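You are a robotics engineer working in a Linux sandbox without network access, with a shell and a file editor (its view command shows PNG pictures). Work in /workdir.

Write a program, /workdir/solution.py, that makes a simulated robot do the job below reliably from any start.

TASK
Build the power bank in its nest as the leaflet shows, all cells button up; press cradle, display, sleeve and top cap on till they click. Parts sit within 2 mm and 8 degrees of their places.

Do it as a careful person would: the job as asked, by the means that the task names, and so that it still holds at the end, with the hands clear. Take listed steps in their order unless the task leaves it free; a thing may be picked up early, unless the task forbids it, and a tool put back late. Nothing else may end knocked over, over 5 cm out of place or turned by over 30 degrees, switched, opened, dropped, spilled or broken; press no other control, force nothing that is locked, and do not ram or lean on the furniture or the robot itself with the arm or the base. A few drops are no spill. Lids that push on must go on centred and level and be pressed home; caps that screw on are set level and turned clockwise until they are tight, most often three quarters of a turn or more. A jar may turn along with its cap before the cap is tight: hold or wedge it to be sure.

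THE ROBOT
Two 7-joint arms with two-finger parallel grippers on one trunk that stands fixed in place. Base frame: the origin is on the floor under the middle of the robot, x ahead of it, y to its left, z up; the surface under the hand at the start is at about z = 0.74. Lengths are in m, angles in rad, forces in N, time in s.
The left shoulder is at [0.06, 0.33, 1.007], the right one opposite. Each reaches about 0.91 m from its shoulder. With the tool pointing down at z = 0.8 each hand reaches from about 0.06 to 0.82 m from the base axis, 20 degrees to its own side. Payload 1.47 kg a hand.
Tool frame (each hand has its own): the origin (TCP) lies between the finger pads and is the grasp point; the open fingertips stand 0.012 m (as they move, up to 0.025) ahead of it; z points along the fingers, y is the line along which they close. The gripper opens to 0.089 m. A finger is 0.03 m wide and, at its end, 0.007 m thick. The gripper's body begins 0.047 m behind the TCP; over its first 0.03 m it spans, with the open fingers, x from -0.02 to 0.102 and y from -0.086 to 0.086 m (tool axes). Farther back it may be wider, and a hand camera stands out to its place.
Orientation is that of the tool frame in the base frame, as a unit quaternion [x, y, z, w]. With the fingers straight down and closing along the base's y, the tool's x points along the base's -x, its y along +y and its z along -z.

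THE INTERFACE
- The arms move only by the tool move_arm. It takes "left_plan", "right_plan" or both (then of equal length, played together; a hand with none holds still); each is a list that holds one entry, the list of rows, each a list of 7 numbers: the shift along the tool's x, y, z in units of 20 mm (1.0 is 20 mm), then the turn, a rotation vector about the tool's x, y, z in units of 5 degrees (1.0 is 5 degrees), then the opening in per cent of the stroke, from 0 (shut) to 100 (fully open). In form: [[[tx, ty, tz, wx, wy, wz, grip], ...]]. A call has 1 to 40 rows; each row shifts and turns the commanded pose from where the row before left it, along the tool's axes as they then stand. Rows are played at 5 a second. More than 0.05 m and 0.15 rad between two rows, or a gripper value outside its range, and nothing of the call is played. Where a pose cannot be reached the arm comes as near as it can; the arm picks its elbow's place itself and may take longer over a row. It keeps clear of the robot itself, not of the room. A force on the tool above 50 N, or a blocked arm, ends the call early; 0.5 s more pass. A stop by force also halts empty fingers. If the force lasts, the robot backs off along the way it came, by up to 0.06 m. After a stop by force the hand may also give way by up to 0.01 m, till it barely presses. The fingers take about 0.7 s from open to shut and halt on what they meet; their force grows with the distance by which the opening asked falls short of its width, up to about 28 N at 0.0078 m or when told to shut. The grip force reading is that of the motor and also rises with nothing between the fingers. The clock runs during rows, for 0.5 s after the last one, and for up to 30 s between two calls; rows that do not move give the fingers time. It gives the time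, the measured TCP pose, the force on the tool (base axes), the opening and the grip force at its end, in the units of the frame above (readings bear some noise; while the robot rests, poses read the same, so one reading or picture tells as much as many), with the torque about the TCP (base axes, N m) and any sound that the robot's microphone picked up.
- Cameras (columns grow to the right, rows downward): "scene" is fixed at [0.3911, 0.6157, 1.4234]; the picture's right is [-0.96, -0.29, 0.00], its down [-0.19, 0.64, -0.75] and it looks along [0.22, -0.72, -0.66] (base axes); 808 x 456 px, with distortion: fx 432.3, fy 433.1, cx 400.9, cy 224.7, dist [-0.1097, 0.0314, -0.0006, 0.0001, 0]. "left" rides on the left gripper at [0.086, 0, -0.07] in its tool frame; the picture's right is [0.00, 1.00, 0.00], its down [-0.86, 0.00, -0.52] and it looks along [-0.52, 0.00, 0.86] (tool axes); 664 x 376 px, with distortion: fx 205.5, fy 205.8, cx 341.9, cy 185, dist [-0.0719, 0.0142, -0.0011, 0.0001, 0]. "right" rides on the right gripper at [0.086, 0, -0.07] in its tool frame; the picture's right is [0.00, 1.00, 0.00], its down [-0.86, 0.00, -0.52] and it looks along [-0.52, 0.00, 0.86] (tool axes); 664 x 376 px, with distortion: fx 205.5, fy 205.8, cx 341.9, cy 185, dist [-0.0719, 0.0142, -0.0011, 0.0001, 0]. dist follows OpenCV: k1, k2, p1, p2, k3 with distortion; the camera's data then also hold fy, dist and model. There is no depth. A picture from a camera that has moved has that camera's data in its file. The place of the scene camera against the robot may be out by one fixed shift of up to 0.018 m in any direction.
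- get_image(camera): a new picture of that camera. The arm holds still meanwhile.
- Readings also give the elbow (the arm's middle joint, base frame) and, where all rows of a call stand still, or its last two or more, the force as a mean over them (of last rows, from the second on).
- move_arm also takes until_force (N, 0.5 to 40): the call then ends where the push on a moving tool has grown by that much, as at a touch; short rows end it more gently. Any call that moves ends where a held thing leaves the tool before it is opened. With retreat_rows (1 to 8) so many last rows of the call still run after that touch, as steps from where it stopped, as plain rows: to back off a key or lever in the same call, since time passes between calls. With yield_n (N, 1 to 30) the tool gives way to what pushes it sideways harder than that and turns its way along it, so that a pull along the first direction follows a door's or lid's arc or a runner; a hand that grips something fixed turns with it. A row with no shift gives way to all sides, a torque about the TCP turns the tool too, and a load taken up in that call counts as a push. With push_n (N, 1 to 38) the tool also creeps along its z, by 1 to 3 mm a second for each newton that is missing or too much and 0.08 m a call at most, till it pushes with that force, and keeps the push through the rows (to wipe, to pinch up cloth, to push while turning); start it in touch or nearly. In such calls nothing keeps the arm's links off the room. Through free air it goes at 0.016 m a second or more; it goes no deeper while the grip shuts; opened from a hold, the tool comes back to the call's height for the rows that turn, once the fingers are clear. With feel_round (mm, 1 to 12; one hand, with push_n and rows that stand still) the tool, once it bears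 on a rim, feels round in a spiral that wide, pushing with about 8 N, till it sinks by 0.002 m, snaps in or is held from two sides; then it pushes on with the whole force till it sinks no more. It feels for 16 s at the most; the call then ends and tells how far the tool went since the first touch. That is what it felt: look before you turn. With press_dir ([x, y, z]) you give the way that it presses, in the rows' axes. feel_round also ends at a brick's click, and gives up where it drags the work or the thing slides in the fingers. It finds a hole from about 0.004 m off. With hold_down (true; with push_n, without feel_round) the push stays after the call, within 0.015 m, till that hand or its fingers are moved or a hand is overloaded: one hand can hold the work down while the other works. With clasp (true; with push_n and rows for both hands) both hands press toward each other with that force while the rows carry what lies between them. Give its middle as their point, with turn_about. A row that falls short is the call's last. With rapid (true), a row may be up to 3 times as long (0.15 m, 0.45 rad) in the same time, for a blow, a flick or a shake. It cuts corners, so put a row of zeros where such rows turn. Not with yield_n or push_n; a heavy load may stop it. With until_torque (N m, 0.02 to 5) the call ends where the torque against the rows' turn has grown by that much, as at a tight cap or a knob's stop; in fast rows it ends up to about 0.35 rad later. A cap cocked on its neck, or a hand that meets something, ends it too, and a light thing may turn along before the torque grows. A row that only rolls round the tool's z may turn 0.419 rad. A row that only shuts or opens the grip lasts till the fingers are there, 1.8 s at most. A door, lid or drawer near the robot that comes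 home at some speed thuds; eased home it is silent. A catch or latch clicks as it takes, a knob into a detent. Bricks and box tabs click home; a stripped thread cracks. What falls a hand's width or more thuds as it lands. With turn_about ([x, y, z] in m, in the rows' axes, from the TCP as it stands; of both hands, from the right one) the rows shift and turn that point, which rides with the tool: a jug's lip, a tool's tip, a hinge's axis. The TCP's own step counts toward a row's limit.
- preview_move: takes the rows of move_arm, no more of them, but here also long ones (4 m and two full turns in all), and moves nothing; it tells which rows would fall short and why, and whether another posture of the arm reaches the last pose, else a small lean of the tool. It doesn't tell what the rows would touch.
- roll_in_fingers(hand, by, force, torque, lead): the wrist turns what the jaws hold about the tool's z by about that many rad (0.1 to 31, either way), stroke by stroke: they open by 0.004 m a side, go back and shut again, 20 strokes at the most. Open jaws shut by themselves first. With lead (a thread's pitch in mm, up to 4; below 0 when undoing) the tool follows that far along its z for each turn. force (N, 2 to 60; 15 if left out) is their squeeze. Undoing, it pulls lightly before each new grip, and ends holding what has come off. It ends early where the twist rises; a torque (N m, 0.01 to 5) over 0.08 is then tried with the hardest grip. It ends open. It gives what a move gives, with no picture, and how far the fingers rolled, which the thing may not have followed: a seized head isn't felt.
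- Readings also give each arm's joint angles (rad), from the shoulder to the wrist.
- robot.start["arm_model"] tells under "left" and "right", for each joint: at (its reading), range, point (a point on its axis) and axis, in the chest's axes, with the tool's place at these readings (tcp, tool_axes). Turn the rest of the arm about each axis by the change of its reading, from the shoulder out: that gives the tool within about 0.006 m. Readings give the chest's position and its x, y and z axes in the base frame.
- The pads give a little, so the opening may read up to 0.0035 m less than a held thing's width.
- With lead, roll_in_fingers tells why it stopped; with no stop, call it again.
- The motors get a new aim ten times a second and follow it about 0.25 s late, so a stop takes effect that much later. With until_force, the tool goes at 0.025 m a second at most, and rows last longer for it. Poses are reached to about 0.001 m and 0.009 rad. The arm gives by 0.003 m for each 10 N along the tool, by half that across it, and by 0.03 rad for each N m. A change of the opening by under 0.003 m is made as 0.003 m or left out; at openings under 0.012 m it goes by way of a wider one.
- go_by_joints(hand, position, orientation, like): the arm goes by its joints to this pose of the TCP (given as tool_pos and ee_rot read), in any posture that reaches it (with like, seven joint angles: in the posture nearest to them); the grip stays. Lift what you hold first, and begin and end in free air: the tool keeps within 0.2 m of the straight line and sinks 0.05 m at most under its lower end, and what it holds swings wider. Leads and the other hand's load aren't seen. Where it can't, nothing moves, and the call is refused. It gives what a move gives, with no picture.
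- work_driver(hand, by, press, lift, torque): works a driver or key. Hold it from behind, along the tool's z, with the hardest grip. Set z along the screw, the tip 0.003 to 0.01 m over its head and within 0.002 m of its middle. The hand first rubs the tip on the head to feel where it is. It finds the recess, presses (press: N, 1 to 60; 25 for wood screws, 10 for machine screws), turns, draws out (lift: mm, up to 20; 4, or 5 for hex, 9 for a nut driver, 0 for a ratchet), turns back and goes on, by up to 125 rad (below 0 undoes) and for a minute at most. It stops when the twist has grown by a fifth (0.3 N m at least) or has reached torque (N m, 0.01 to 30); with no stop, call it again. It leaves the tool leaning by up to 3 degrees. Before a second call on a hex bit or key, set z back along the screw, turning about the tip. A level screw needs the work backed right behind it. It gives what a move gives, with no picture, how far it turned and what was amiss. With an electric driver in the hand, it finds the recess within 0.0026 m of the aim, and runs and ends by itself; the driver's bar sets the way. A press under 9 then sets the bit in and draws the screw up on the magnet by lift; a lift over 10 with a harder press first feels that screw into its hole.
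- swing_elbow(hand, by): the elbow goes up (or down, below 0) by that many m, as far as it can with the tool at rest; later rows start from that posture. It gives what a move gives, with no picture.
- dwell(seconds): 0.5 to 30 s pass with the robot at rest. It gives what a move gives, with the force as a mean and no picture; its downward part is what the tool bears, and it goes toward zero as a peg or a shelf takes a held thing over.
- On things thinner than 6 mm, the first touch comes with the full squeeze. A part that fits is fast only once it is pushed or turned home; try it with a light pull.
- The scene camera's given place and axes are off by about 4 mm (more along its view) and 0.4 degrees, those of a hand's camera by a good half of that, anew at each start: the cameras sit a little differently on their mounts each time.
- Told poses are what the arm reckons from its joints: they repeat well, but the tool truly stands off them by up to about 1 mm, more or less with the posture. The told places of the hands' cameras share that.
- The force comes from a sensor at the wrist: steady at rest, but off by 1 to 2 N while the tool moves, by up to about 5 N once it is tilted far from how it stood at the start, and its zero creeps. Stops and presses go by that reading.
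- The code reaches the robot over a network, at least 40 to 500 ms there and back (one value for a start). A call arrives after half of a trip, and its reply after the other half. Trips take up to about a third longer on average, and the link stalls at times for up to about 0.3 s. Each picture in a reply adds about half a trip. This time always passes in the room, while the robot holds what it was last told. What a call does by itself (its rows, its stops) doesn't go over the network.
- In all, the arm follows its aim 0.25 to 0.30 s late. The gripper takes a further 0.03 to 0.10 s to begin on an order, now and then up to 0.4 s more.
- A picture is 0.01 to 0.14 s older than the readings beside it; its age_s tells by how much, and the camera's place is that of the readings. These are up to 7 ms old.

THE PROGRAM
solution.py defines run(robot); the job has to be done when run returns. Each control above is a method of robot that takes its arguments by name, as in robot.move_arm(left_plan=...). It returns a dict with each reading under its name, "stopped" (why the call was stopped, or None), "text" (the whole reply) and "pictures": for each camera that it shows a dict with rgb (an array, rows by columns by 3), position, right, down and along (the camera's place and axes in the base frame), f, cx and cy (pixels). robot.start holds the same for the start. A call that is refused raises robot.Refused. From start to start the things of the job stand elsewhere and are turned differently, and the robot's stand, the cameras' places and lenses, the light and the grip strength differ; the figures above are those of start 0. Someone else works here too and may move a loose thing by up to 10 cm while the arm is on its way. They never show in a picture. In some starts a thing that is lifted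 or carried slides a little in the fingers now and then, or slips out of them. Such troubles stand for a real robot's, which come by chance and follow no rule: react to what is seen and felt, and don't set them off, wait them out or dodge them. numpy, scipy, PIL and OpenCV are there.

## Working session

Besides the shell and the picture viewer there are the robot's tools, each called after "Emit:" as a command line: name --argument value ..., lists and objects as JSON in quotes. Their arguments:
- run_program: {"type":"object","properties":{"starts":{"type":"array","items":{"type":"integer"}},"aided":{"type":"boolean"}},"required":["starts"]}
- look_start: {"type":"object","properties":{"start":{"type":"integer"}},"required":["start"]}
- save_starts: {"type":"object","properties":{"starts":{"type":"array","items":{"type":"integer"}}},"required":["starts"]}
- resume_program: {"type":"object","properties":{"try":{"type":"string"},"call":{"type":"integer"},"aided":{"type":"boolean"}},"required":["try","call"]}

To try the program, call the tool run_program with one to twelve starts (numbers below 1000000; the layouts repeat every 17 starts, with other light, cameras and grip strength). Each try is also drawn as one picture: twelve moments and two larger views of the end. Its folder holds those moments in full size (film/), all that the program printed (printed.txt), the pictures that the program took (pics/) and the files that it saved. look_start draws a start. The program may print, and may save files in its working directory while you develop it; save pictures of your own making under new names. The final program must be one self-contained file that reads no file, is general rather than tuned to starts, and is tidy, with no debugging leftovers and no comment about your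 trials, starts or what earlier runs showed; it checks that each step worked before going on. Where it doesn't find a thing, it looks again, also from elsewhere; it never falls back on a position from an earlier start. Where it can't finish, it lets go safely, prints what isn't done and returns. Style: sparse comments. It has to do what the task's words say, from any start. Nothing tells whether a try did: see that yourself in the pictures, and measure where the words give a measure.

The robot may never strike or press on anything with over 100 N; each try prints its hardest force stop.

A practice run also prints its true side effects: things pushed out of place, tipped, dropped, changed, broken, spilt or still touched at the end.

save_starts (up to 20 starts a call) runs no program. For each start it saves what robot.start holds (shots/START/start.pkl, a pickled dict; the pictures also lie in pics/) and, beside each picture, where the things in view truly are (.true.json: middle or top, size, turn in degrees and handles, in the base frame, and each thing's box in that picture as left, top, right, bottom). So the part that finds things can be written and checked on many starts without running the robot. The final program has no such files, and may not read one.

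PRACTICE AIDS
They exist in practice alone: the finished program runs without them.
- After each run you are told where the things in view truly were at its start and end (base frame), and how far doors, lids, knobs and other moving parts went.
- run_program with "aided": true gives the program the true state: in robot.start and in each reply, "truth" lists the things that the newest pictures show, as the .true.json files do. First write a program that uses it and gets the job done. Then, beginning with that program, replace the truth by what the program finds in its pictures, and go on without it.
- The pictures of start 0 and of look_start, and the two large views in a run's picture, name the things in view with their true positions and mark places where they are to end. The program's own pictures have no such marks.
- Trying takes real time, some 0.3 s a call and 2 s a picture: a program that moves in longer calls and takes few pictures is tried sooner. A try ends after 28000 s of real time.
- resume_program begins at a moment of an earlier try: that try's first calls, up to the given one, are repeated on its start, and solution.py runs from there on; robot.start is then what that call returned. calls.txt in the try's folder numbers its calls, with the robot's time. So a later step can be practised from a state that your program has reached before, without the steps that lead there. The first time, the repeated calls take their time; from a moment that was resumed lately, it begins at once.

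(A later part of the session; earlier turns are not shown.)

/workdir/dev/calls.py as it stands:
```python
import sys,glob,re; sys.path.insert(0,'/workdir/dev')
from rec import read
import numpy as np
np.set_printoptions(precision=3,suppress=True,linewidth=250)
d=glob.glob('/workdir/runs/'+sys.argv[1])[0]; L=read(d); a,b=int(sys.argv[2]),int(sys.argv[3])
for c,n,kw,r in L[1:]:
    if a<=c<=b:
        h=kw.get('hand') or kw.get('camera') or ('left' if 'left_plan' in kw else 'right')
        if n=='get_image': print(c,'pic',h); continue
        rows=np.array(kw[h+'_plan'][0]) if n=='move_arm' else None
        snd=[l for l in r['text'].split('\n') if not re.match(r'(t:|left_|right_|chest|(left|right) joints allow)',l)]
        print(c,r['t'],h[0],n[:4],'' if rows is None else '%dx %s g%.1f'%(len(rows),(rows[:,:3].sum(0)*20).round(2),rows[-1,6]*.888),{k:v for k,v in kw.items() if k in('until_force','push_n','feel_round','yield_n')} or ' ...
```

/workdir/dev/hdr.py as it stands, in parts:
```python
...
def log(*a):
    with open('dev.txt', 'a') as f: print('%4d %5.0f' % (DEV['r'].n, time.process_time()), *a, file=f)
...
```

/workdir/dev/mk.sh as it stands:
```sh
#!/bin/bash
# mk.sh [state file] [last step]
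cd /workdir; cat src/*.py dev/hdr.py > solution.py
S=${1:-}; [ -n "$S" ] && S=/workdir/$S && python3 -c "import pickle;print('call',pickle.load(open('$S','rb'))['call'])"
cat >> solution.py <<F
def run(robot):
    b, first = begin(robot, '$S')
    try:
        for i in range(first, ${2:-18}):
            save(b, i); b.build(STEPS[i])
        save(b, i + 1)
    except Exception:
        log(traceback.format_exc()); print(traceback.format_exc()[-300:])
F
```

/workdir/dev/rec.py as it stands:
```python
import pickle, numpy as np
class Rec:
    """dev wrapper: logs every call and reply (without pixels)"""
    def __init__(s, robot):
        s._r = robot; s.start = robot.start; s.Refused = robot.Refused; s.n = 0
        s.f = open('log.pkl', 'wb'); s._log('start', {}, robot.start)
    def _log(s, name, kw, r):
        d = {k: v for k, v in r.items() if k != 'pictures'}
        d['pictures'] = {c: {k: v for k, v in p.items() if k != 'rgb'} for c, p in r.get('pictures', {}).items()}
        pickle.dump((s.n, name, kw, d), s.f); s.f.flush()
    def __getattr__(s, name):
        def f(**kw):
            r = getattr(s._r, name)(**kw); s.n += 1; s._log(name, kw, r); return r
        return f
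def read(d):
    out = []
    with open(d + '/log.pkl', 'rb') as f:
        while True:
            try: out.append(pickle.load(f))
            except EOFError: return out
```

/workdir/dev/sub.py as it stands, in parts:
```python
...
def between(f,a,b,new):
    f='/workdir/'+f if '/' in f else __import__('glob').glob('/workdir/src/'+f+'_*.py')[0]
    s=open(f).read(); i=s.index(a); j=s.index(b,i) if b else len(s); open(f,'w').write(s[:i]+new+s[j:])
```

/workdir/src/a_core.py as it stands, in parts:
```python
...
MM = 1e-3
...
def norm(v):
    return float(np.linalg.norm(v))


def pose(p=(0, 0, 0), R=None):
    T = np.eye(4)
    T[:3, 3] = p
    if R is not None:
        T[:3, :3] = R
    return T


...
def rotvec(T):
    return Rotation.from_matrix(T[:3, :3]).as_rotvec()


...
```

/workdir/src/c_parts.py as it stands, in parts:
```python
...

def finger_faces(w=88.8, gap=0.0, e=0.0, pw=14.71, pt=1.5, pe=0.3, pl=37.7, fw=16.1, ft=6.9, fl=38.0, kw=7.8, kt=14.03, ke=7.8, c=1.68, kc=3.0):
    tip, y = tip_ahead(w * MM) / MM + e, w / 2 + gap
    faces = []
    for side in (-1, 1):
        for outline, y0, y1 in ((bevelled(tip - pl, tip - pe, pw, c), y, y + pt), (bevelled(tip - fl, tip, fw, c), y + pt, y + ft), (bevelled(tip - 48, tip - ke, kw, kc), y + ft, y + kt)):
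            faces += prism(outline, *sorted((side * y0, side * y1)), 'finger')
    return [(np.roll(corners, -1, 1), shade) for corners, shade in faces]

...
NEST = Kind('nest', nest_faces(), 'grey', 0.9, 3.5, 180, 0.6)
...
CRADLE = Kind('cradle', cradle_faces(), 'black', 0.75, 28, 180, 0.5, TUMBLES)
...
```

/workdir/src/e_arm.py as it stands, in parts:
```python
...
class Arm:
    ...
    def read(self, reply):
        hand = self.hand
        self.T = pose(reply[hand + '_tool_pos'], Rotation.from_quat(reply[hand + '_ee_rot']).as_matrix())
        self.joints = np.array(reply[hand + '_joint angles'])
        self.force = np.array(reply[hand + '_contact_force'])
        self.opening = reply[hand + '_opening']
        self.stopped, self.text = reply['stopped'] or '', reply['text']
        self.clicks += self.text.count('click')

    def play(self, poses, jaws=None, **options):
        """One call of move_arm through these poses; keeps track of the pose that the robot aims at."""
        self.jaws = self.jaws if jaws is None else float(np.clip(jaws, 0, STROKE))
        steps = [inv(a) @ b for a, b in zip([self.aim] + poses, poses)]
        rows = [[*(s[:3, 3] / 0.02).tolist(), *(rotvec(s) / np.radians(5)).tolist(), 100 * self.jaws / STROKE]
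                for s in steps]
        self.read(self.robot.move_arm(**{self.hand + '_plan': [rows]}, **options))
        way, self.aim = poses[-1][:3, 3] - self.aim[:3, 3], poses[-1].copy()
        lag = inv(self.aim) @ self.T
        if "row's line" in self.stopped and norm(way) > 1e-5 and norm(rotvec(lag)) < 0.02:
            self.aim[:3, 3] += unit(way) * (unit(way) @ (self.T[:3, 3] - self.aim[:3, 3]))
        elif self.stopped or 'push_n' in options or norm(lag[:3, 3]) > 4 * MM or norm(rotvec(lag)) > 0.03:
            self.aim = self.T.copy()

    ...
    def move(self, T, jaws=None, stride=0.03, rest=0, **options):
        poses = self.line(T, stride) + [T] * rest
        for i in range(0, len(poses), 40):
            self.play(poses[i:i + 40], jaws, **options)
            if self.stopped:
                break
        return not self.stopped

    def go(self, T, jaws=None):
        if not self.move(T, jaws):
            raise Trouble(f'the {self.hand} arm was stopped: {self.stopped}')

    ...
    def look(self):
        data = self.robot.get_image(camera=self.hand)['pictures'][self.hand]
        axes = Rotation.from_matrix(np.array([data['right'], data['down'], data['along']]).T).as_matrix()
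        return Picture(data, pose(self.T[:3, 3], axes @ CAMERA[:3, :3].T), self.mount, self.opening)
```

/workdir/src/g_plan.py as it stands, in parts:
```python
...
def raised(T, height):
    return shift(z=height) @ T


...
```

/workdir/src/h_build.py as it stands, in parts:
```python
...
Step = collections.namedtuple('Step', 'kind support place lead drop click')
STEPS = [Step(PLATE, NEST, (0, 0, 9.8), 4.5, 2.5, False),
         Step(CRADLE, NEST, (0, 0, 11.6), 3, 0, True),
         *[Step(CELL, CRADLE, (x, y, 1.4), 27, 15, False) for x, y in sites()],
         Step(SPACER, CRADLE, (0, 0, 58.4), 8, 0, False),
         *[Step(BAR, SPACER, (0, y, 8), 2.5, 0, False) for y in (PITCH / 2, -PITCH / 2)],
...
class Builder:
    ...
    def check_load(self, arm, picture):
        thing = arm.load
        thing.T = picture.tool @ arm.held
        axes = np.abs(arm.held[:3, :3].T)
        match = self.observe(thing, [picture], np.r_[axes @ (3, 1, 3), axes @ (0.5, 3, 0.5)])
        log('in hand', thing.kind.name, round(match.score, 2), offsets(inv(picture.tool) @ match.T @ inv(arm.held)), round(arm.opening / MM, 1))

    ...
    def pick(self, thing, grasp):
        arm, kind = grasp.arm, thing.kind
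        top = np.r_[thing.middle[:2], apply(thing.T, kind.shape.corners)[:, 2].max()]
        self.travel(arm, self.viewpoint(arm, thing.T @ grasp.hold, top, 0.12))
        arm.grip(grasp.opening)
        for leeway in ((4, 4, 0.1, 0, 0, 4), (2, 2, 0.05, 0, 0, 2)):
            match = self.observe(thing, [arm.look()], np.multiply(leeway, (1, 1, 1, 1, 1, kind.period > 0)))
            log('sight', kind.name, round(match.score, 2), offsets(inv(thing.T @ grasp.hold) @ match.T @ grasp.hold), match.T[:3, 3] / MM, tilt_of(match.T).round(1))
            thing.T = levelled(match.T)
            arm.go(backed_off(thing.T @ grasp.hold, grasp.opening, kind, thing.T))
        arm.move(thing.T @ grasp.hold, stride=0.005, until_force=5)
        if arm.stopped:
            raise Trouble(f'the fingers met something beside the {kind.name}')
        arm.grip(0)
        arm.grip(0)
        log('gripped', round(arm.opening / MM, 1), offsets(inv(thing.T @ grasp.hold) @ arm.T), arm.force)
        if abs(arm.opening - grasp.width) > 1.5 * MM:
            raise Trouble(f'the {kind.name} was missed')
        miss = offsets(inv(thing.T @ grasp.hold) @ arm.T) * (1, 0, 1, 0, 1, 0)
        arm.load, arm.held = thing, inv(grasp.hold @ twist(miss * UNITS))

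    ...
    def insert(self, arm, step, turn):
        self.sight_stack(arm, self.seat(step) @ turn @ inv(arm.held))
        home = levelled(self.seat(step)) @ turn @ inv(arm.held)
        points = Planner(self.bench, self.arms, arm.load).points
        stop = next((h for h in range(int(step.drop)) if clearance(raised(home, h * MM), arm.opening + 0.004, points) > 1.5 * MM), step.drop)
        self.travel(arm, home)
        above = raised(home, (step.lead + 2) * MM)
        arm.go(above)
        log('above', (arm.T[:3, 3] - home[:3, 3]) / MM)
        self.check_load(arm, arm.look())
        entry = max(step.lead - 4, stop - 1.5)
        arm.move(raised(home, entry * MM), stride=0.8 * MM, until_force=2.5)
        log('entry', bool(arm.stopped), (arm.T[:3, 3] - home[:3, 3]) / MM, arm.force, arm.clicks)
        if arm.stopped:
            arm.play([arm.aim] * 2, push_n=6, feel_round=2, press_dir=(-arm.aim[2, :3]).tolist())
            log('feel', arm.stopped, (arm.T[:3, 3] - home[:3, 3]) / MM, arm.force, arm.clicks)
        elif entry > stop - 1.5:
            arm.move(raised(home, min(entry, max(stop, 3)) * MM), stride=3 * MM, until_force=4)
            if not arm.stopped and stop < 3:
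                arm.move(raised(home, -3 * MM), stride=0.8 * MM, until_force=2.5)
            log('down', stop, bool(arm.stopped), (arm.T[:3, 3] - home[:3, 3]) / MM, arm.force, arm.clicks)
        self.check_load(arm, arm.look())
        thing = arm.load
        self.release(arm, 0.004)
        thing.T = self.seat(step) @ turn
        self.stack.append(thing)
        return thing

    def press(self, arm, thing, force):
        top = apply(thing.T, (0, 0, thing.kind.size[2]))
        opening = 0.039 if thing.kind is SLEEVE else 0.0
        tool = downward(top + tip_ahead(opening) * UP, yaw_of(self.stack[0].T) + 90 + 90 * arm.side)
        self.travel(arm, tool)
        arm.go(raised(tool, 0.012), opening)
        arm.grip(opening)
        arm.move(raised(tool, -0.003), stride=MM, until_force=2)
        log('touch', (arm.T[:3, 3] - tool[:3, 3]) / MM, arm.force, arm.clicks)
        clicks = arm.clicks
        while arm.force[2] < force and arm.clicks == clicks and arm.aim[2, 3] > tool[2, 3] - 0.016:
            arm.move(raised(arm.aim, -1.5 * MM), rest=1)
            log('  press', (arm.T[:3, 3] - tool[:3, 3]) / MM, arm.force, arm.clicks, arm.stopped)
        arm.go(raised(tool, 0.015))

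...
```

Emit:
run_program --starts '[2]' --aided true

```text
start 2: the program ran to its end; ended at 232 s after 125 calls; force stops 0; side effects: none; picture: runs/010_start2/film.png
truly, at the start (base frame, m): contact plate middle [0.495, 0.145, 0.755], turned -90.0 degrees; lithium cell middle [0.692, -0.018, 0.778], turned 59.0 degrees; lithium cell middle [0.638, -0.025, 0.778], turned -165.0 degrees; lithium cell middle [0.739, 0.033, 0.778], turned 79.0 degrees; lithium cell middle [0.655, -0.304, 0.778], turned 73.0 degrees; lithium cell middle [0.652, 0.022, 0.778], turned -6.0 degrees; lithium cell middle [0.578, -0.098, 0.778], turned -131.0 degrees; lithium cell middle [0.564, -0.142, 0.778], turned -80.0 degrees; lithium cell middle [0.698, -0.239, 0.778], turned -132.0 degrees; cell spacer middle [0.682, 0.112, 0.756], turned -171.0 degrees; contact bar middle [0.485, 0.27, 0.758], turned -90.0 degrees; contact bar middle [0.53, 0.27, 0.758], turned -90.0 degrees; charging board middle [0.6, 0.27, 0.76], turned -90.0 degrees; power button cap middle [0.7, 0.188, 0.751], turned -147.0 degrees; cell cradle middle [0.57, 0.145, 0.76], turned -90.0 degrees; charge display middle [0.555, 0.347, 0.751], turned -56.0 degrees
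truly, at the end (base frame, m): contact plate middle [0.571, 0.014, 0.757], turned -90.0 degrees; lithium cell middle [0.73, -0.052, 0.755], turned -123.0 degrees; lithium cell middle [0.65, -0.009, 0.755], turned 94.0 degrees; lithium cell middle [0.74, 0.033, 0.778], turned 79.0 degrees; lithium cell middle [0.656, -0.304, 0.778], turned 73.0 degrees; lithium cell middle [0.653, 0.022, 0.778], turned -6.0 degrees; lithium cell middle [0.579, -0.098, 0.778], turned -131.0 degrees; lithium cell middle [0.565, -0.142, 0.778], turned -80.0 degrees; lithium cell middle [0.699, -0.239, 0.778], turned -132.0 degrees; cell spacer middle [0.683, 0.112, 0.756], turned -171.0 degrees; contact bar middle [0.485, 0.27, 0.758], turned -90.0 degrees; contact bar middle [0.53, 0.27, 0.758], turned -90.0 degrees; charging board middle [0.6, 0.27, 0.76], turned -90.0 degrees; power button cap middle [0.701, 0.188, 0.751], turned -147.0 degrees; cell cradle middle [0.571, 0.014, 0.77], turned -90.0 degrees; charge display middle [0.555, 0.347, 0.751], turned -56.0 degrees
, in fly
    arm.go(end)
    ~~~~~~^^^^^
  File "solution.py", line 614, in go
    raise Trouble(f'the {self.hand} arm was stopped: {self.stopped}')
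<run_path>.Trouble: the right arm was stopped: stopped in row 3 (right hand): the held thing left the tool; the commanded pose is now the measured one
```

```bash
cd /workdir; sed -n '/STEP 0/,$p' runs/010_start2/dev.txt | cut -c1-160
```

```text
  39    30 ======== STEP 0 contact plate
  39    30 grasp left 1.3 [-0.    0.   22.63] 0
  42    30 sight contact plate 0.72 [-0.15 -0.69  0.03 -0.    0.   -0.05] [494.89 145.28 753.36] 0.0
  44    30 sight contact plate 0.71 [0.67 0.01 0.02 0.   0.   0.06] [494.89 144.62 753.34] 0.0
  48    30 gripped 38.4 [ 0.12 -0.21 -0.03  0.    0.16  0.12] [0.2 0.  0.4]
  51    31 in hand contact plate 0.59 [-0.71 -0.05  0.49  0.09  0.3  -0.09] 38.4
  51    31 stack left 0.83 [ 0.62 -0.1   0.1  -0.    0.   -0.  ] [569.5   14.65 745.49]
  53    31 above [-0.    0.36  6.35]
  54    31 in hand contact plate 0.55 [-0.92 -0.07  0.78  0.05  0.11 -0.05] 38.4
  55    31 entry True [-0.1   0.26  2.45] [-0.1 -0.4  0.4] 0
  56    31 feel  [ 0.4  -0.04  2.35] [-3.5  1.   6.7] 0
  57    31 in hand contact plate 0.53 [-0.97 -0.1   0.96  0.08 -0.06  0.01] 38.4
  63    31 stack left 0.74 [-0.19  0.3   0.12 -0.   -0.   -0.02] [569.81  14.84 745.61]
  63    31 inspect contact plate 0.45 [ 0.3   0.   -0.21 -0.06  0.03 -0.23]
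  63    31 ======== STEP 1 cradle
  63    31 grasp left 0.8 [-0.    0.   39.72] 0
  66    32 sight cradle 0.64 [ 0.12 -1.08  0.02  0.    0.   -0.01] [570.1  145.02 745.37] 0.0
  68    32 sight cradle 0.6 [-0.78 -0.39 -0.03  0.    0.    0.04] [570.49 145.8  745.41] 0.0
  72    32 gripped 42.3 [-0.4  -0.01  0.13  0.    0.    0.01] [ 0.  -0.1  0. ]
  75    32 in hand cradle 0.59 [-0.04 -0.01  0.4   0.17  0.22 -0.05] 42.3
  75    32 stack left 0.73 [-0.71  0.75 -0.15 -0.   -0.    0.02] [570.55  15.55 745.47]
  77    32 above [0.15 0.35 5.24]
  78    32 in hand cradle 0.57 [0.22 0.03 0.18 0.24 0.32 0.02] 42.3
  79    32 entry False [ 0.45 -0.05 -0.46] [-1.1  0.2  1.8] 0
  81    32 down 0 True [ 0.25  0.05 -0.46] [-0.2 -0.2  0.8] 0
  82    32 in hand cradle 0.52 [0.24 0.02 0.16 0.21 0.33 0.03] 42.3
  88    32 stack left 0.7 [ 0.61 -0.26 -0.18 -0.   -0.    0.11] [570.29  14.94 745.29]
  88    33 inspect cradle 0.31 [-0.11 -0.25  0.22 -0.18  0.04 -0.08]
  92    33 touch [0.26 0.38 0.64] [-0.2 -0.1  0.4] 0
  93    33   press [0.26 0.28 0.44] [-0.6 -0.1  2.2] 0 
  94    33   press [0.36 0.18 0.34] [-1.8  0.7  5.6] 0 
  95    33   press [ 0.46 -0.02  0.24] [-2.6  1.3  7.2] 0 
  96    33   press [ 0.76 -0.52  0.04] [-4.4  2.3 10.4] 0 
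  97    33   press [ 0.76 -0.42  0.04] [-4.5  1.8 11.7] 0 
  98    33   press [ 0.86 -0.42 -0.06] [-5.2  2.2 13.2] 0 
  99    33   press [ 0.76 -0.52 -0.16] [-5.   3.  15.8] 0 
 100    33   press [ 1.06 -0.62 -0.26] [-7.3  3.6 18. ] 0 
 101    33   press [ 0.26  0.08 -1.26] [-8.2  5.1 20.1] 0 
 102    33   press [ 0.36 -0.02 -1.26] [-10.2   6.6  22.5] 0 
 103    33   press [ 0.46 -0.12 -1.36] [-12.    7.9  25.7] 0 
 104    33   press [ 0.46 -0.02 -1.36] [-11.9   6.7  26.7] 0 
 105    33   press [ 0.46 -0.12 -1.36] [-12.9   7.4  28.4] 0 
 106    33   press [ 0.56 -0.12 -1.46] [-14.4   8.5  31.7] 0 
 107    33   press [ 0.66 -0.22 -1.46] [-15.4   8.8  33.5] 0 
 108    33   press [ 0.66 -0.22 -1.56] [-17.   10.   36.7] 0 
 109    33   press [ 0.76 -0.32 -1.56] [-17.9  10.8  38.6] 0 
 113    33 stack left 0.72 [ 0.6   0.11 -0.19 -0.    0.   -0.02] [570.4   14.34 745.1 ]
 113    33 inspect cradle 0.28 [-0.08  0.   -0.32 -0.19 -0.08 -0.02]
 113    33 ======== STEP 2 cell
 113    35 grasp right 0.9 [ 0.  -0.  77.2] 0
 117    35 sight cell 0.71 [0.15 1.27 0.01 0.   0.   0.  ] [638.62 -24.77 745.39] 0.0
 119    35 sight cell 0.5 [ 0.68  0.1   0.   -0.    0.   -0.  ] [639.26 -24.51 745.39] 0.0
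 123    35 gripped 18.4 [-0.23  0.08 -0.41  0.06 -0.22 -0.19] [ 0.1 -0.4  0.1]
 125    35 Traceback (most recent call last):
  File "solution.py", line 1352, in run
    save(b, i); b.build(STEPS[i])
                ~~~~~~~^^^^^^^^^^
  File "solution.py", line 1308, in build
    self.insert(grasp.arm, step, turn)
    ~~~~~~~~~~~^^^^^^^^^^^^^^^^^^^^^^^
  File "solution.py", line 1246, in insert
    self.sight_stack(arm, self.seat(step) @ turn @ inv(arm.held))
    ~~~~~~~~~~~~~~~~^^^^^^^^^^^^^^^^^^^^^^^^^^^^^^^^^^^^^^^^^^^^^
  File "solution.py", line 1171, in sight_stack
    self.travel(arm, self.viewpoint(arm, tool, np.r_[self.stack[0].T[:2, 3], top], 0.15))
    ~~~~~~~~~~~^^^^^^^^^^^^^^^^^^^^^^^^^^^^^^^^^^^^^^^^^^^^^^^^^^^^^^^^^^^^^^^^^^^^^^^^^^
  File "solution.py", line 1080, in travel
    self.fly(arm, tool)
    ~~~~~~~~^^^^^^^^^^^
  File "solution.py", line 1101, in fly
    arm.go(end)
    ~~~~~~^^^^^
  File "solution.py", line 614, in go
    raise Trouble(f'the {self.hand} arm was stopped: {self.stopped}')
<run_path>.Trouble: the right arm was stopped: stopped in row 3 (right hand): the held thing left the tool; the commanded pose is now the measured one
```

```bash
cd /workdir; W=400 python3 dev/calls.py '010*' 55 56;  W=200 python3 dev/calls.py '010*' 79 81; python3 dev/calls.py '010*' 100 102 j; W=300 python3 dev/calls.py '010*' 121 125; python3 - <<'E'
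import sys; sys.path.insert(0,'/workdir/dev')
from rec import read
L=read('/workdir/runs/010_start2')
print(L[125][3]['text'])
for c in (54,57,63,78,82,88,113):
    print(c,[(t['name'],t['centre'],t['yaw'],t['tilt']) for t in L[c][3].get('truth',[]) if t['name'] in('contact plate','cell cradle')])
print([t for t in L[113][3]['truth'] if t['name']=='cell cradle'])
E
```

```text
55 118.8 l move 7x [-0.02  0.    5.5 ] g0.0 {'until_force': 2.5} [569.4  14.8 780.4] [-0.1, -0.4, 0.4] w38.4  stopped in row 7 (left hand): the force on the tool changed by as much as was asked; the commanded pose now lies on the row's line, as far along as the tool got
56 136.3 l move 2x [0. 0. 0.] g0.0 {'push_n': 6, 'feel_round': 2} [569.9  14.5 780.3] [-3.5, 1.0, 6.7] w38.4  the left tool went since the first touch: [0.0005, -0.0003, 0.0]
79 166.8 l move 8x [0. 0. 6.] g0.0 {'until_force': 2.5} [571.   15.9 796.2] [-1.1, 0.2, 1.8] w42.3  
80 167.8 l move 1x [0. 0. 0.] g0.0 {'until_force': 4} [570.9  15.9 796.2] [-0.8, -0.2, 2.0] w42.3  
81 169.5 l move 3x [0. 0. 2.] g0.0 {'until_force': 2.5} [570.8  16.  796.2] [-0.2, -0.2, 0.8] w42.3  stopped in row 3 (left hand): the force on the tool changed by as much as was asked; the commanded pose now lies on the row's line, as far along as the tool got
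100 195.6 l move 2x [-0.    0.01  1.5 ] g0.0  [571.6  14.2 808.7] [-7.3, 3.6, 18.0] w0.0 [ 25.4  35.6   7.6  94.6  -5.8  50.  -54.8] 
101 196.9 l move 2x [-0.    0.01  1.5 ] g0.0  [570.8  14.9 807.7] [-8.2, 5.1, 20.1] w0.0 [ 25.4  35.6   7.5  94.8  -5.8  49.9 -54.7] heard: snap
102 198.2 l move 2x [-0.    0.01  1.5 ] g0.0  [570.9  14.8 807.7] [-10.2, 6.6, 22.5] w0.0 [ 25.4  35.7   7.5  94.5  -5.8  50.1 -54.7] 
121 225.6 r move 4x [ 0.    0.   19.29] g29.4 {'until_force': 5} [639.  -24.8 822.6] [0.1, -0.4, -0.2] w29.7  
122 227.1 r move 2x [0. 0. 0.] g0.0  [639.1 -24.7 823. ] [0.1, -0.5, -0.1] w18.4  
123 228.4 r move 2x [0. 0. 0.] g0.0  [639.1 -24.7 823. ] [0.1, -0.4, 0.1] w18.4  
124 230.0 r move 3x [  0.     0.   -85.26] g0.0  [639.3 -24.1 908.6] [0.1, 0.0, -0.7] w18.4  
125 231.5 r move 4x [-94.56 -71.49   0.19] g0.0  [558.4  -7.1 907.6] [-0.1, -0.5, -0.8] w0.0  stopped in row 3 (right hand): the held thing left the tool; the commanded pose is now the measured one
t: 231.5
left_tool_pos: [0.3301, 0.3298, 1.0003]
left_ee_rot: [0.765, -0.643, 0.001, -0.002]
left_contact_force: [-0.1, -0.5, -0.1]
left_ft_torque: [0.07, -0.01, 0.01]
left_opening: 0.0
left_grip_force: 23.0
left_joint angles: [0.023, -0.735, -0.016, 2.566, -0.014, 1.309, -1.384]
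left_elbow: [-0.0979, 0.3341, 1.2599]
right_tool_pos: [0.5584, -0.0071, 0.9076]
right_ee_rot: [0.986, 0.169, -0.002, 0.001]
right_contact_force: [-0.1, -0.5, -0.8]
right_ft_torque: [0.06, 0.0, 0.01]
right_opening: 0.0
right_grip_force: 22.6
right_joint angles: [0.571, 0.469, 0.005, 1.583, -0.003, 1.093, 0.237]
right_elbow: [0.2111, -0.2331, 1.2449]
right joints allow a turn about the tool's z of: [2.967, -3.491]
chest position: [-0.0001, -0.0001, 1.007]
chest axes: [[1.0, 0.0, 0.0], [0.0, 1.0, 0.0001], [0.0, -0.0001, 1.0]]
stopped in row 3 (right hand): the held thing left the tool; the commanded pose is now the measured one
54 [('contact plate', [0.57, 0.016, 0.764], -90.0, 1), ('cell cradle', [0.57, 0.145, 0.76], -90.0, 0)]
57 [('contact plate', [0.57, 0.015, 0.76], -90.0, 1), ('cell cradle', [0.57, 0.145, 0.76], -90.0, 0)]
63 [('contact plate', [0.57, 0.015, 0.757], -90.0, 0), ('cell cradle', [0.57, 0.145, 0.76], -90.0, 0)]
78 [('contact plate', [0.57, 0.015, 0.757], -90.0, 0), ('cell cradle', [0.571, 0.015, 0.776], -90.0, 0)]
82 [('contact plate', [0.571, 0.015, 0.757], -90.0, 0), ('cell cradle', [0.571, 0.015, 0.771], -90.0, 0)]
88 [('contact plate', [0.571, 0.015, 0.757], -90.0, 0), ('cell cradle', [0.571, 0.015, 0.771], -90.0, 0)]
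113 [('contact plate', [0.571, 0.014, 0.757], -90.0, 0), ('cell cradle', [0.571, 0.014, 0.77], -90.0, 0)]
[{'name': 'cell cradle', 'centre': [0.571, 0.014, 0.77], 'size': [0.083, 0.042, 0.028], 'yaw': -90.0, 'tilt': 0, 'foot_top_z': [0.756, 0.784]}]
```

```bash
cd /workdir; python3 dev/calls.py '010*' 109 112; python3 - <<'E'
import sys; sys.path.insert(0,'dev'); from sub import *
sub('c',"gap=0.0, e=0.0","gap=0.0, e=-0.9")
sub('e',"self.clicks += self.text.count('click')","self.clicks += sum(self.text.count(sound) for sound in ('click', 'snap'))")
sub('e',"""        elif self.stopped or 'push_n' in options or norm(lag[:3, 3]) > 4 * MM or norm(rotvec(lag)) > 0.03:
""","""        elif self.stopped or 'push_n' in options or norm(self.force) < 2 and (norm(lag[:3, 3]) > 5 * MM or norm(rotvec(lag)) > 0.03):
""")
sub('h',"Step(CRADLE, NEST, (0, 0, 11.6), 3, 0, True)","Step(CRADLE, NEST, (0, 0, 9.8), 4, 0, True)")
sub('h',"(x, y, 1.4), 27, 15","(x, y, 3.2), 25, 15")
sub('h',"(0, 0, 58.4), 8","(0, 0, 60.2), 8")
between('h',"        if arm.stopped:\n            arm.play([arm.aim] * 2, push_n","        self.check_load(arm, arm.look())\n        thing = arm.load","""        if arm.stopped and (arm.T[2, 3] - home[2, 3]) / MM > step.lead - 1.2:
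            arm.play([arm.aim] * 2, push_n=4, feel_round=2, press_dir=(-arm.aim[2, :3]).tolist())
            log('feel', arm.stopped, (arm.T[:3, 3] - home[:3, 3]) / MM, arm.force, arm.clicks)
        elif not arm.stopped and entry > stop - 1.5:
            if entry > max(stop, 3):
                arm.move(raised(home, max(stop, 3) * MM), stride=3 * MM, until_force=4)
            if not arm.stopped and stop < 3:
                arm.move(raised(home, -4 * MM), stride=0.8 * MM, until_force=2.5)
            log('down', stop, bool(arm.stopped), (arm.T[:3, 3] - home[:3, 3]) / MM, arm.force, arm.clicks)
""")
between('h',"        while arm.force[2] < force","        arm.go(raised(tool, 0.015))","""        touch = arm.aim
        while arm.force[2] < force and arm.clicks == clicks and arm.aim[2, 3] > tool[2, 3] - 0.045 and not 'measured' in arm.stopped:
            arm.move(pose(np.r_[0.25 * arm.force[:2], -3] * MM) @ arm.aim, rest=1)
            log('  press', (arm.T[:3, 3] - tool[:3, 3]) / MM, (arm.aim[:3, 3] - tool[:3, 3]) / MM, arm.force, arm.clicks, arm.stopped)
        arm.move(touch, stride=0.008)
""")
sub('h',"arm.move(raised(tool, -0.003), stride=MM, until_force=2)","arm.move(raised(tool, -0.006), stride=MM, until_force=2)")
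E
rm /tmp/mount*.pkl; dev/mk.sh "" 18
```

```text
109 207.0 l move 2x [0.  0.  1.5] g0.0  [571.3  14.5 807.4] [-17.9, 10.8, 38.6] w0.0  
110 208.1 l move 1x [ -0.22   0.61 -18.06] g0.0  [571.   14.7 807.9] [-1.9, 0.9, 9.8] w0.0  
111 209.3 l move 2x [  0.07  -0.2  -46.62] g0.0  [570.8  15.5 848.7] [0.1, -0.1, 0.0] w0.0  
112 210.6 l move 2x [-57.36   0.48 -13.34] g0.0  [569.6  73.  861.9] [0.0, -0.6, -0.4] w0.0  
```

Emit:
run_program --starts '[0,1,5,6]' --aided true

```text
start 0: the program ran to its end; ended at 411 s after 262 calls; force stops 0; side effects: none; picture: runs/011_start0/film.png
truly, at the start (base frame, m): contact plate middle [0.545, 0.095, 0.755], turned -90.0 degrees; lithium cell middle [0.636, -0.116, 0.778], turned -35.0 degrees; lithium cell middle [0.765, -0.083, 0.778], turned 90.0 degrees; lithium cell middle [0.702, -0.06, 0.778], turned 75.0 degrees; lithium cell middle [0.727, -0.321, 0.778], turned -96.0 degrees; lithium cell middle [0.611, -0.195, 0.778], turned 100.0 degrees; lithium cell middle [0.675, -0.224, 0.778], turned -164.0 degrees; lithium cell middle [0.777, -0.048, 0.778], turned -34.0 degrees; lithium cell middle [0.688, -0.343, 0.778], turned 12.0 degrees; cell spacer middle [0.702, 0.056, 0.756], turned 105.0 degrees; contact bar middle [0.535, 0.22, 0.758], turned -90.0 degrees; contact bar middle [0.58, 0.22, 0.758], turned -90.0 degrees; charging board middle [0.65, 0.22, 0.76], turned -90.0 degrees; power button cap middle [0.786, 0.185, 0.751], turned -137.0 degrees; cell cradle middle [0.62, 0.095, 0.76], turned -90.0 degrees; charge display middle [0.626, 0.318, 0.745], turned 22.0 degrees
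truly, at the end (base frame, m): contact plate middle [0.621, -0.035, 0.757], turned -90.0 degrees; lithium cell middle [0.631, -0.065, 0.791], turned 7.0 degrees; lithium cell middle [0.631, -0.045, 0.791], turned 8.0 degrees; lithium cell middle [0.611, -0.065, 0.791], turned 69.0 degrees; lithium cell middle [0.63, -0.024, 0.791], turned 178.0 degrees; lithium cell middle [0.61, -0.025, 0.791], turned -116.0 degrees; lithium cell middle [0.61, -0.045, 0.791], turned -73.0 degrees; lithium cell middle [0.631, -0.005, 0.791], turned 59.0 degrees; cell spacer middle [0.702, 0.056, 0.756], turned 105.0 degrees; contact bar middle [0.535, 0.22, 0.758], turned -90.0 degrees; contact bar middle [0.58, 0.22, 0.758], turned -90.0 degrees; charging board middle [0.65, 0.22, 0.76], turned -90.0 degrees; power button cap middle [0.786, 0.185, 0.751], turned -137.0 degrees; cell cradle middle [0.621, -0.035, 0.77], turned -90.0 degrees; charge display middle [0.626, 0.318, 0.745], turned 22.0 degrees; metal sleeve middle [0.503, -0.089, 0.769], turned 53.0 degrees
S[i])
                ~~~~~~~^^^^^^^^^^
  File "solution.py", line 1305, in build
    self.pick(thing, grasp)
    ~~~~~~~~~^^^^^^^^^^^^^^
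  File "solution.py", line 1206, in pick
    arm, kind = grasp.arm, thing.kind
                ^^^^^^^^^
AttributeError: 'NoneType' object has no attribute 'arm'

start 1: the program ran to its end; ended at 627 s after 443 calls; force stops 0; side effects: none; picture: runs/011_start1/film.png
truly, at the start (base frame, m): contact plate middle [0.495, 0.145, 0.755], turned -90.0 degrees; lithium cell middle [0.621, -0.125, 0.778], turned 166.0 degrees; lithium cell middle [0.732, 0.035, 0.778], turned -177.0 degrees; lithium cell middle [0.568, -0.186, 0.778], turned -28.0 degrees; lithium cell middle [0.73, -0.246, 0.778], turned 179.0 degrees; lithium cell middle [0.729, -0.12, 0.778], turned 6.0 degrees; lithium cell middle [0.621, -0.05, 0.778], turned 30.0 degrees; lithium cell middle [0.61, -0.183, 0.778], turned 137.0 degrees; lithium cell middle [0.685, -0.253, 0.778], turned 20.0 degrees; cell spacer middle [0.671, 0.054, 0.756], turned -60.0 degrees; contact bar middle [0.485, 0.27, 0.758], turned -90.0 degrees; contact bar middle [0.53, 0.27, 0.758], turned -90.0 degrees; charging board middle [0.6, 0.27, 0.76], turned -90.0 degrees; power button cap middle [0.733, 0.192, 0.751], turned 35.0 degrees; cell cradle middle [0.65, 0.159, 0.76], turned 111.0 degrees; charge display middle [0.652, 0.362, 0.749], turned -114.0 degrees
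truly, at the end (base frame, m): lithium cell middle [0.56, -0.016, 0.791], turned -157.0 degrees; lithium cell middle [0.56, 0.004, 0.791], turned 23.0 degrees; lithium cell middle [0.56, 0.045, 0.791], turned -135.0 degrees; lithium cell middle [0.56, 0.025, 0.791], turned -39.0 degrees; cell spacer middle [0.571, 0.014, 0.825], turned -90.0 degrees; contact bar middle [0.561, 0.014, 0.828], turned -90.0 degrees; charging board middle [0.57, 0.014, 0.837], turned 90.0 degrees; power button cap middle [0.565, 0.157, 0.751], turned -55.0 degrees; cell cradle middle [0.571, 0.015, 0.77], turned 90.0 degrees; charge display middle [0.686, 0.155, 0.751], turned -116.0 degrees; metal sleeve middle [0.505, -0.218, 0.769], turned -68.0 degrees; top cap middle [0.452, -0.1, 0.752], turned -135.0 degrees; power bank base middle [0.571, 0.015, 0.755], turned -90.0 degrees; green work board middle [0.59, 0.015, 0.752], turned -90.0 degrees; power bank leaflet middle [0.86, 0.015, 0.873], turned -90.0 degrees
:
  File "solution.py", line 1355, in run
    save(b, i); b.build(STEPS[i])
                ~~~~~~~^^^^^^^^^^
  File "solution.py", line 1308, in build
    turn = inv(self.seat(step)) @ grasp.goal
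                                  ^^^^^^^^^^
AttributeError: 'NoneType' object has no attribute 'goal'

start 5: the program ran to its end; ended at 530 s after 388 calls; force stops 0; side effects: none; picture: runs/011_start5/film.png
truly, at the start (base frame, m): contact plate middle [0.495, 0.145, 0.755], turned -90.0 degrees; lithium cell middle [0.629, 0.067, 0.778], turned -111.0 degrees; lithium cell middle [0.655, 0.01, 0.778], turned 27.0 degrees; lithium cell middle [0.578, -0.192, 0.778], turned 16.0 degrees; lithium cell middle [0.595, -0.284, 0.778], turned 51.0 degrees; lithium cell middle [0.621, -0.038, 0.778], turned -157.0 degrees; lithium cell middle [0.721, 0.029, 0.778], turned 168.0 degrees; lithium cell middle [0.734, -0.133, 0.778], turned -132.0 degrees; lithium cell middle [0.701, -0.251, 0.778], turned -141.0 degrees; cell spacer middle [0.654, 0.119, 0.756], turned -8.0 degrees; contact bar middle [0.485, 0.27, 0.758], turned -90.0 degrees; contact bar middle [0.53, 0.27, 0.758], turned -90.0 degrees; charging board middle [0.6, 0.27, 0.76], turned -90.0 degrees; cell cradle middle [0.57, 0.145, 0.76], turned -90.0 degrees; charge display middle [0.724, 0.284, 0.751], turned 171.0 degrees; metal sleeve middle [0.446, -0.134, 0.769], turned -14.0 degrees
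truly, at the end (base frame, m): lithium cell middle [0.56, 0.045, 0.791], turned 96.0 degrees; lithium cell middle [0.56, 0.004, 0.791], turned 172.0 degrees; lithium cell middle [0.56, 0.025, 0.791], turned -167.0 degrees; lithium cell middle [0.58, 0.046, 0.791], turned -91.0 degrees; cell spacer middle [0.57, 0.015, 0.825], turned -90.0 degrees; charging board middle [0.571, 0.015, 0.837], turned 90.0 degrees; power button cap middle [0.7, 0.206, 0.751], turned 96.0 degrees; cell cradle middle [0.57, 0.015, 0.77], turned -90.0 degrees; charge display middle [0.724, 0.284, 0.751], turned 171.0 degrees; metal sleeve middle [0.446, -0.134, 0.769], turned -14.0 degrees; top cap middle [0.458, 0.041, 0.752], turned -60.0 degrees; power bank base middle [0.57, 0.015, 0.755], turned -90.0 degrees; green work board middle [0.59, 0.015, 0.752], turned -90.0 degrees; power bank leaflet middle [0.86, 0.015, 0.873], turned -90.0 degrees
S[i])
                ~~~~~~~^^^^^^^^^^
  File "solution.py", line 1305, in build
    self.pick(thing, grasp)
    ~~~~~~~~~^^^^^^^^^^^^^^
  File "solution.py", line 1206, in pick
    arm, kind = grasp.arm, thing.kind
                ^^^^^^^^^
AttributeError: 'NoneType' object has no attribute 'arm'

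start 6: the program ran to its end; ended at 457 s after 305 calls; force stops 0; side effects: none; picture: runs/011_start6/film.png
truly, at the start (base frame, m): contact plate middle [0.495, 0.195, 0.755], turned -90.0 degrees; lithium cell middle [0.698, 0.216, 0.778], turned -67.0 degrees; lithium cell middle [0.715, 0.063, 0.778], turned -131.0 degrees; lithium cell middle [0.59, -0.033, 0.778], turned 87.0 degrees; lithium cell middle [0.614, -0.232, 0.778], turned -30.0 degrees; lithium cell middle [0.677, 0.022, 0.778], turned 168.0 degrees; lithium cell middle [0.723, -0.009, 0.778], turned -115.0 degrees; lithium cell middle [0.578, -0.08, 0.778], turned 116.0 degrees; lithium cell middle [0.658, -0.255, 0.778], turned 108.0 degrees; cell spacer middle [0.651, 0.136, 0.756], turned 93.0 degrees; contact bar middle [0.485, 0.32, 0.758], turned -90.0 degrees; contact bar middle [0.53, 0.32, 0.758], turned -90.0 degrees; charging board middle [0.6, 0.32, 0.76], turned -90.0 degrees; power button cap middle [0.695, 0.126, 0.751], turned -64.0 degrees; cell cradle middle [0.57, 0.195, 0.76], turned -90.0 degrees; charge display middle [0.651, 0.319, 0.751], turned -166.0 degrees
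truly, at the end (base frame, m): lithium cell middle [0.559, 0.075, 0.791], turned -62.0 degrees; lithium cell middle [0.58, 0.055, 0.791], turned -132.0 degrees; lithium cell middle [0.58, 0.034, 0.791], turned 87.0 degrees; lithium cell middle [0.58, 0.096, 0.791], turned 0.0 degrees; lithium cell middle [0.559, 0.034, 0.791], turned 173.0 degrees; lithium cell middle [0.58, 0.075, 0.791], turned -69.0 degrees; lithium cell middle [0.559, 0.055, 0.791], turned 114.0 degrees; lithium cell middle [0.559, 0.096, 0.791], turned 162.0 degrees; cell spacer middle [0.65, 0.142, 0.756], turned 92.0 degrees; contact bar middle [0.485, 0.32, 0.758], turned -90.0 degrees; contact bar middle [0.53, 0.32, 0.758], turned -90.0 degrees; charging board middle [0.6, 0.32, 0.76], turned -90.0 degrees; power button cap middle [0.695, 0.126, 0.751], turned -64.0 degrees; cell cradle middle [0.57, 0.065, 0.77], turned -90.0 degrees; charge display middle [0.651, 0.319, 0.751], turned -166.0 degrees; metal sleeve middle [0.445, 0.039, 0.769], turned 170.0 degrees
tart, sag))
    ~~~~~~^^^^^^^^^^^^^^^^^^^^
  File "solution.py", line 614, in go
    raise Trouble(f'the {self.hand} arm was stopped: {self.stopped}')
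<run_path>.Trouble: the left arm was stopped: stopped in row 4 (left hand): the held thing left the tool; the commanded pose is now the measured one
```

```bash
cd /workdir; for d in runs/011*; do echo $d; grep STEP $d/dev.txt | tail -1; tail -2 $d/dev.txt | cut -c1-160; done
```

```text
runs/011_start0
    save(b, i); b.build(STEPS[i])
AttributeError: 'NoneType' object has no attribute 'arm'

runs/011_start1
    save(b, i); b.build(STEPS[i])
AttributeError: 'NoneType' object has no attribute 'goal'

runs/011_start5
    save(b, i); b.build(STEPS[i])
AttributeError: 'NoneType' object has no attribute 'arm'

runs/011_start6
    save(b, i); b.build(STEPS[i])
<run_path>.Trouble: the left arm was stopped: stopped in row 4 (left hand): the held thing left the tool; the commanded pose is now the measured one
```

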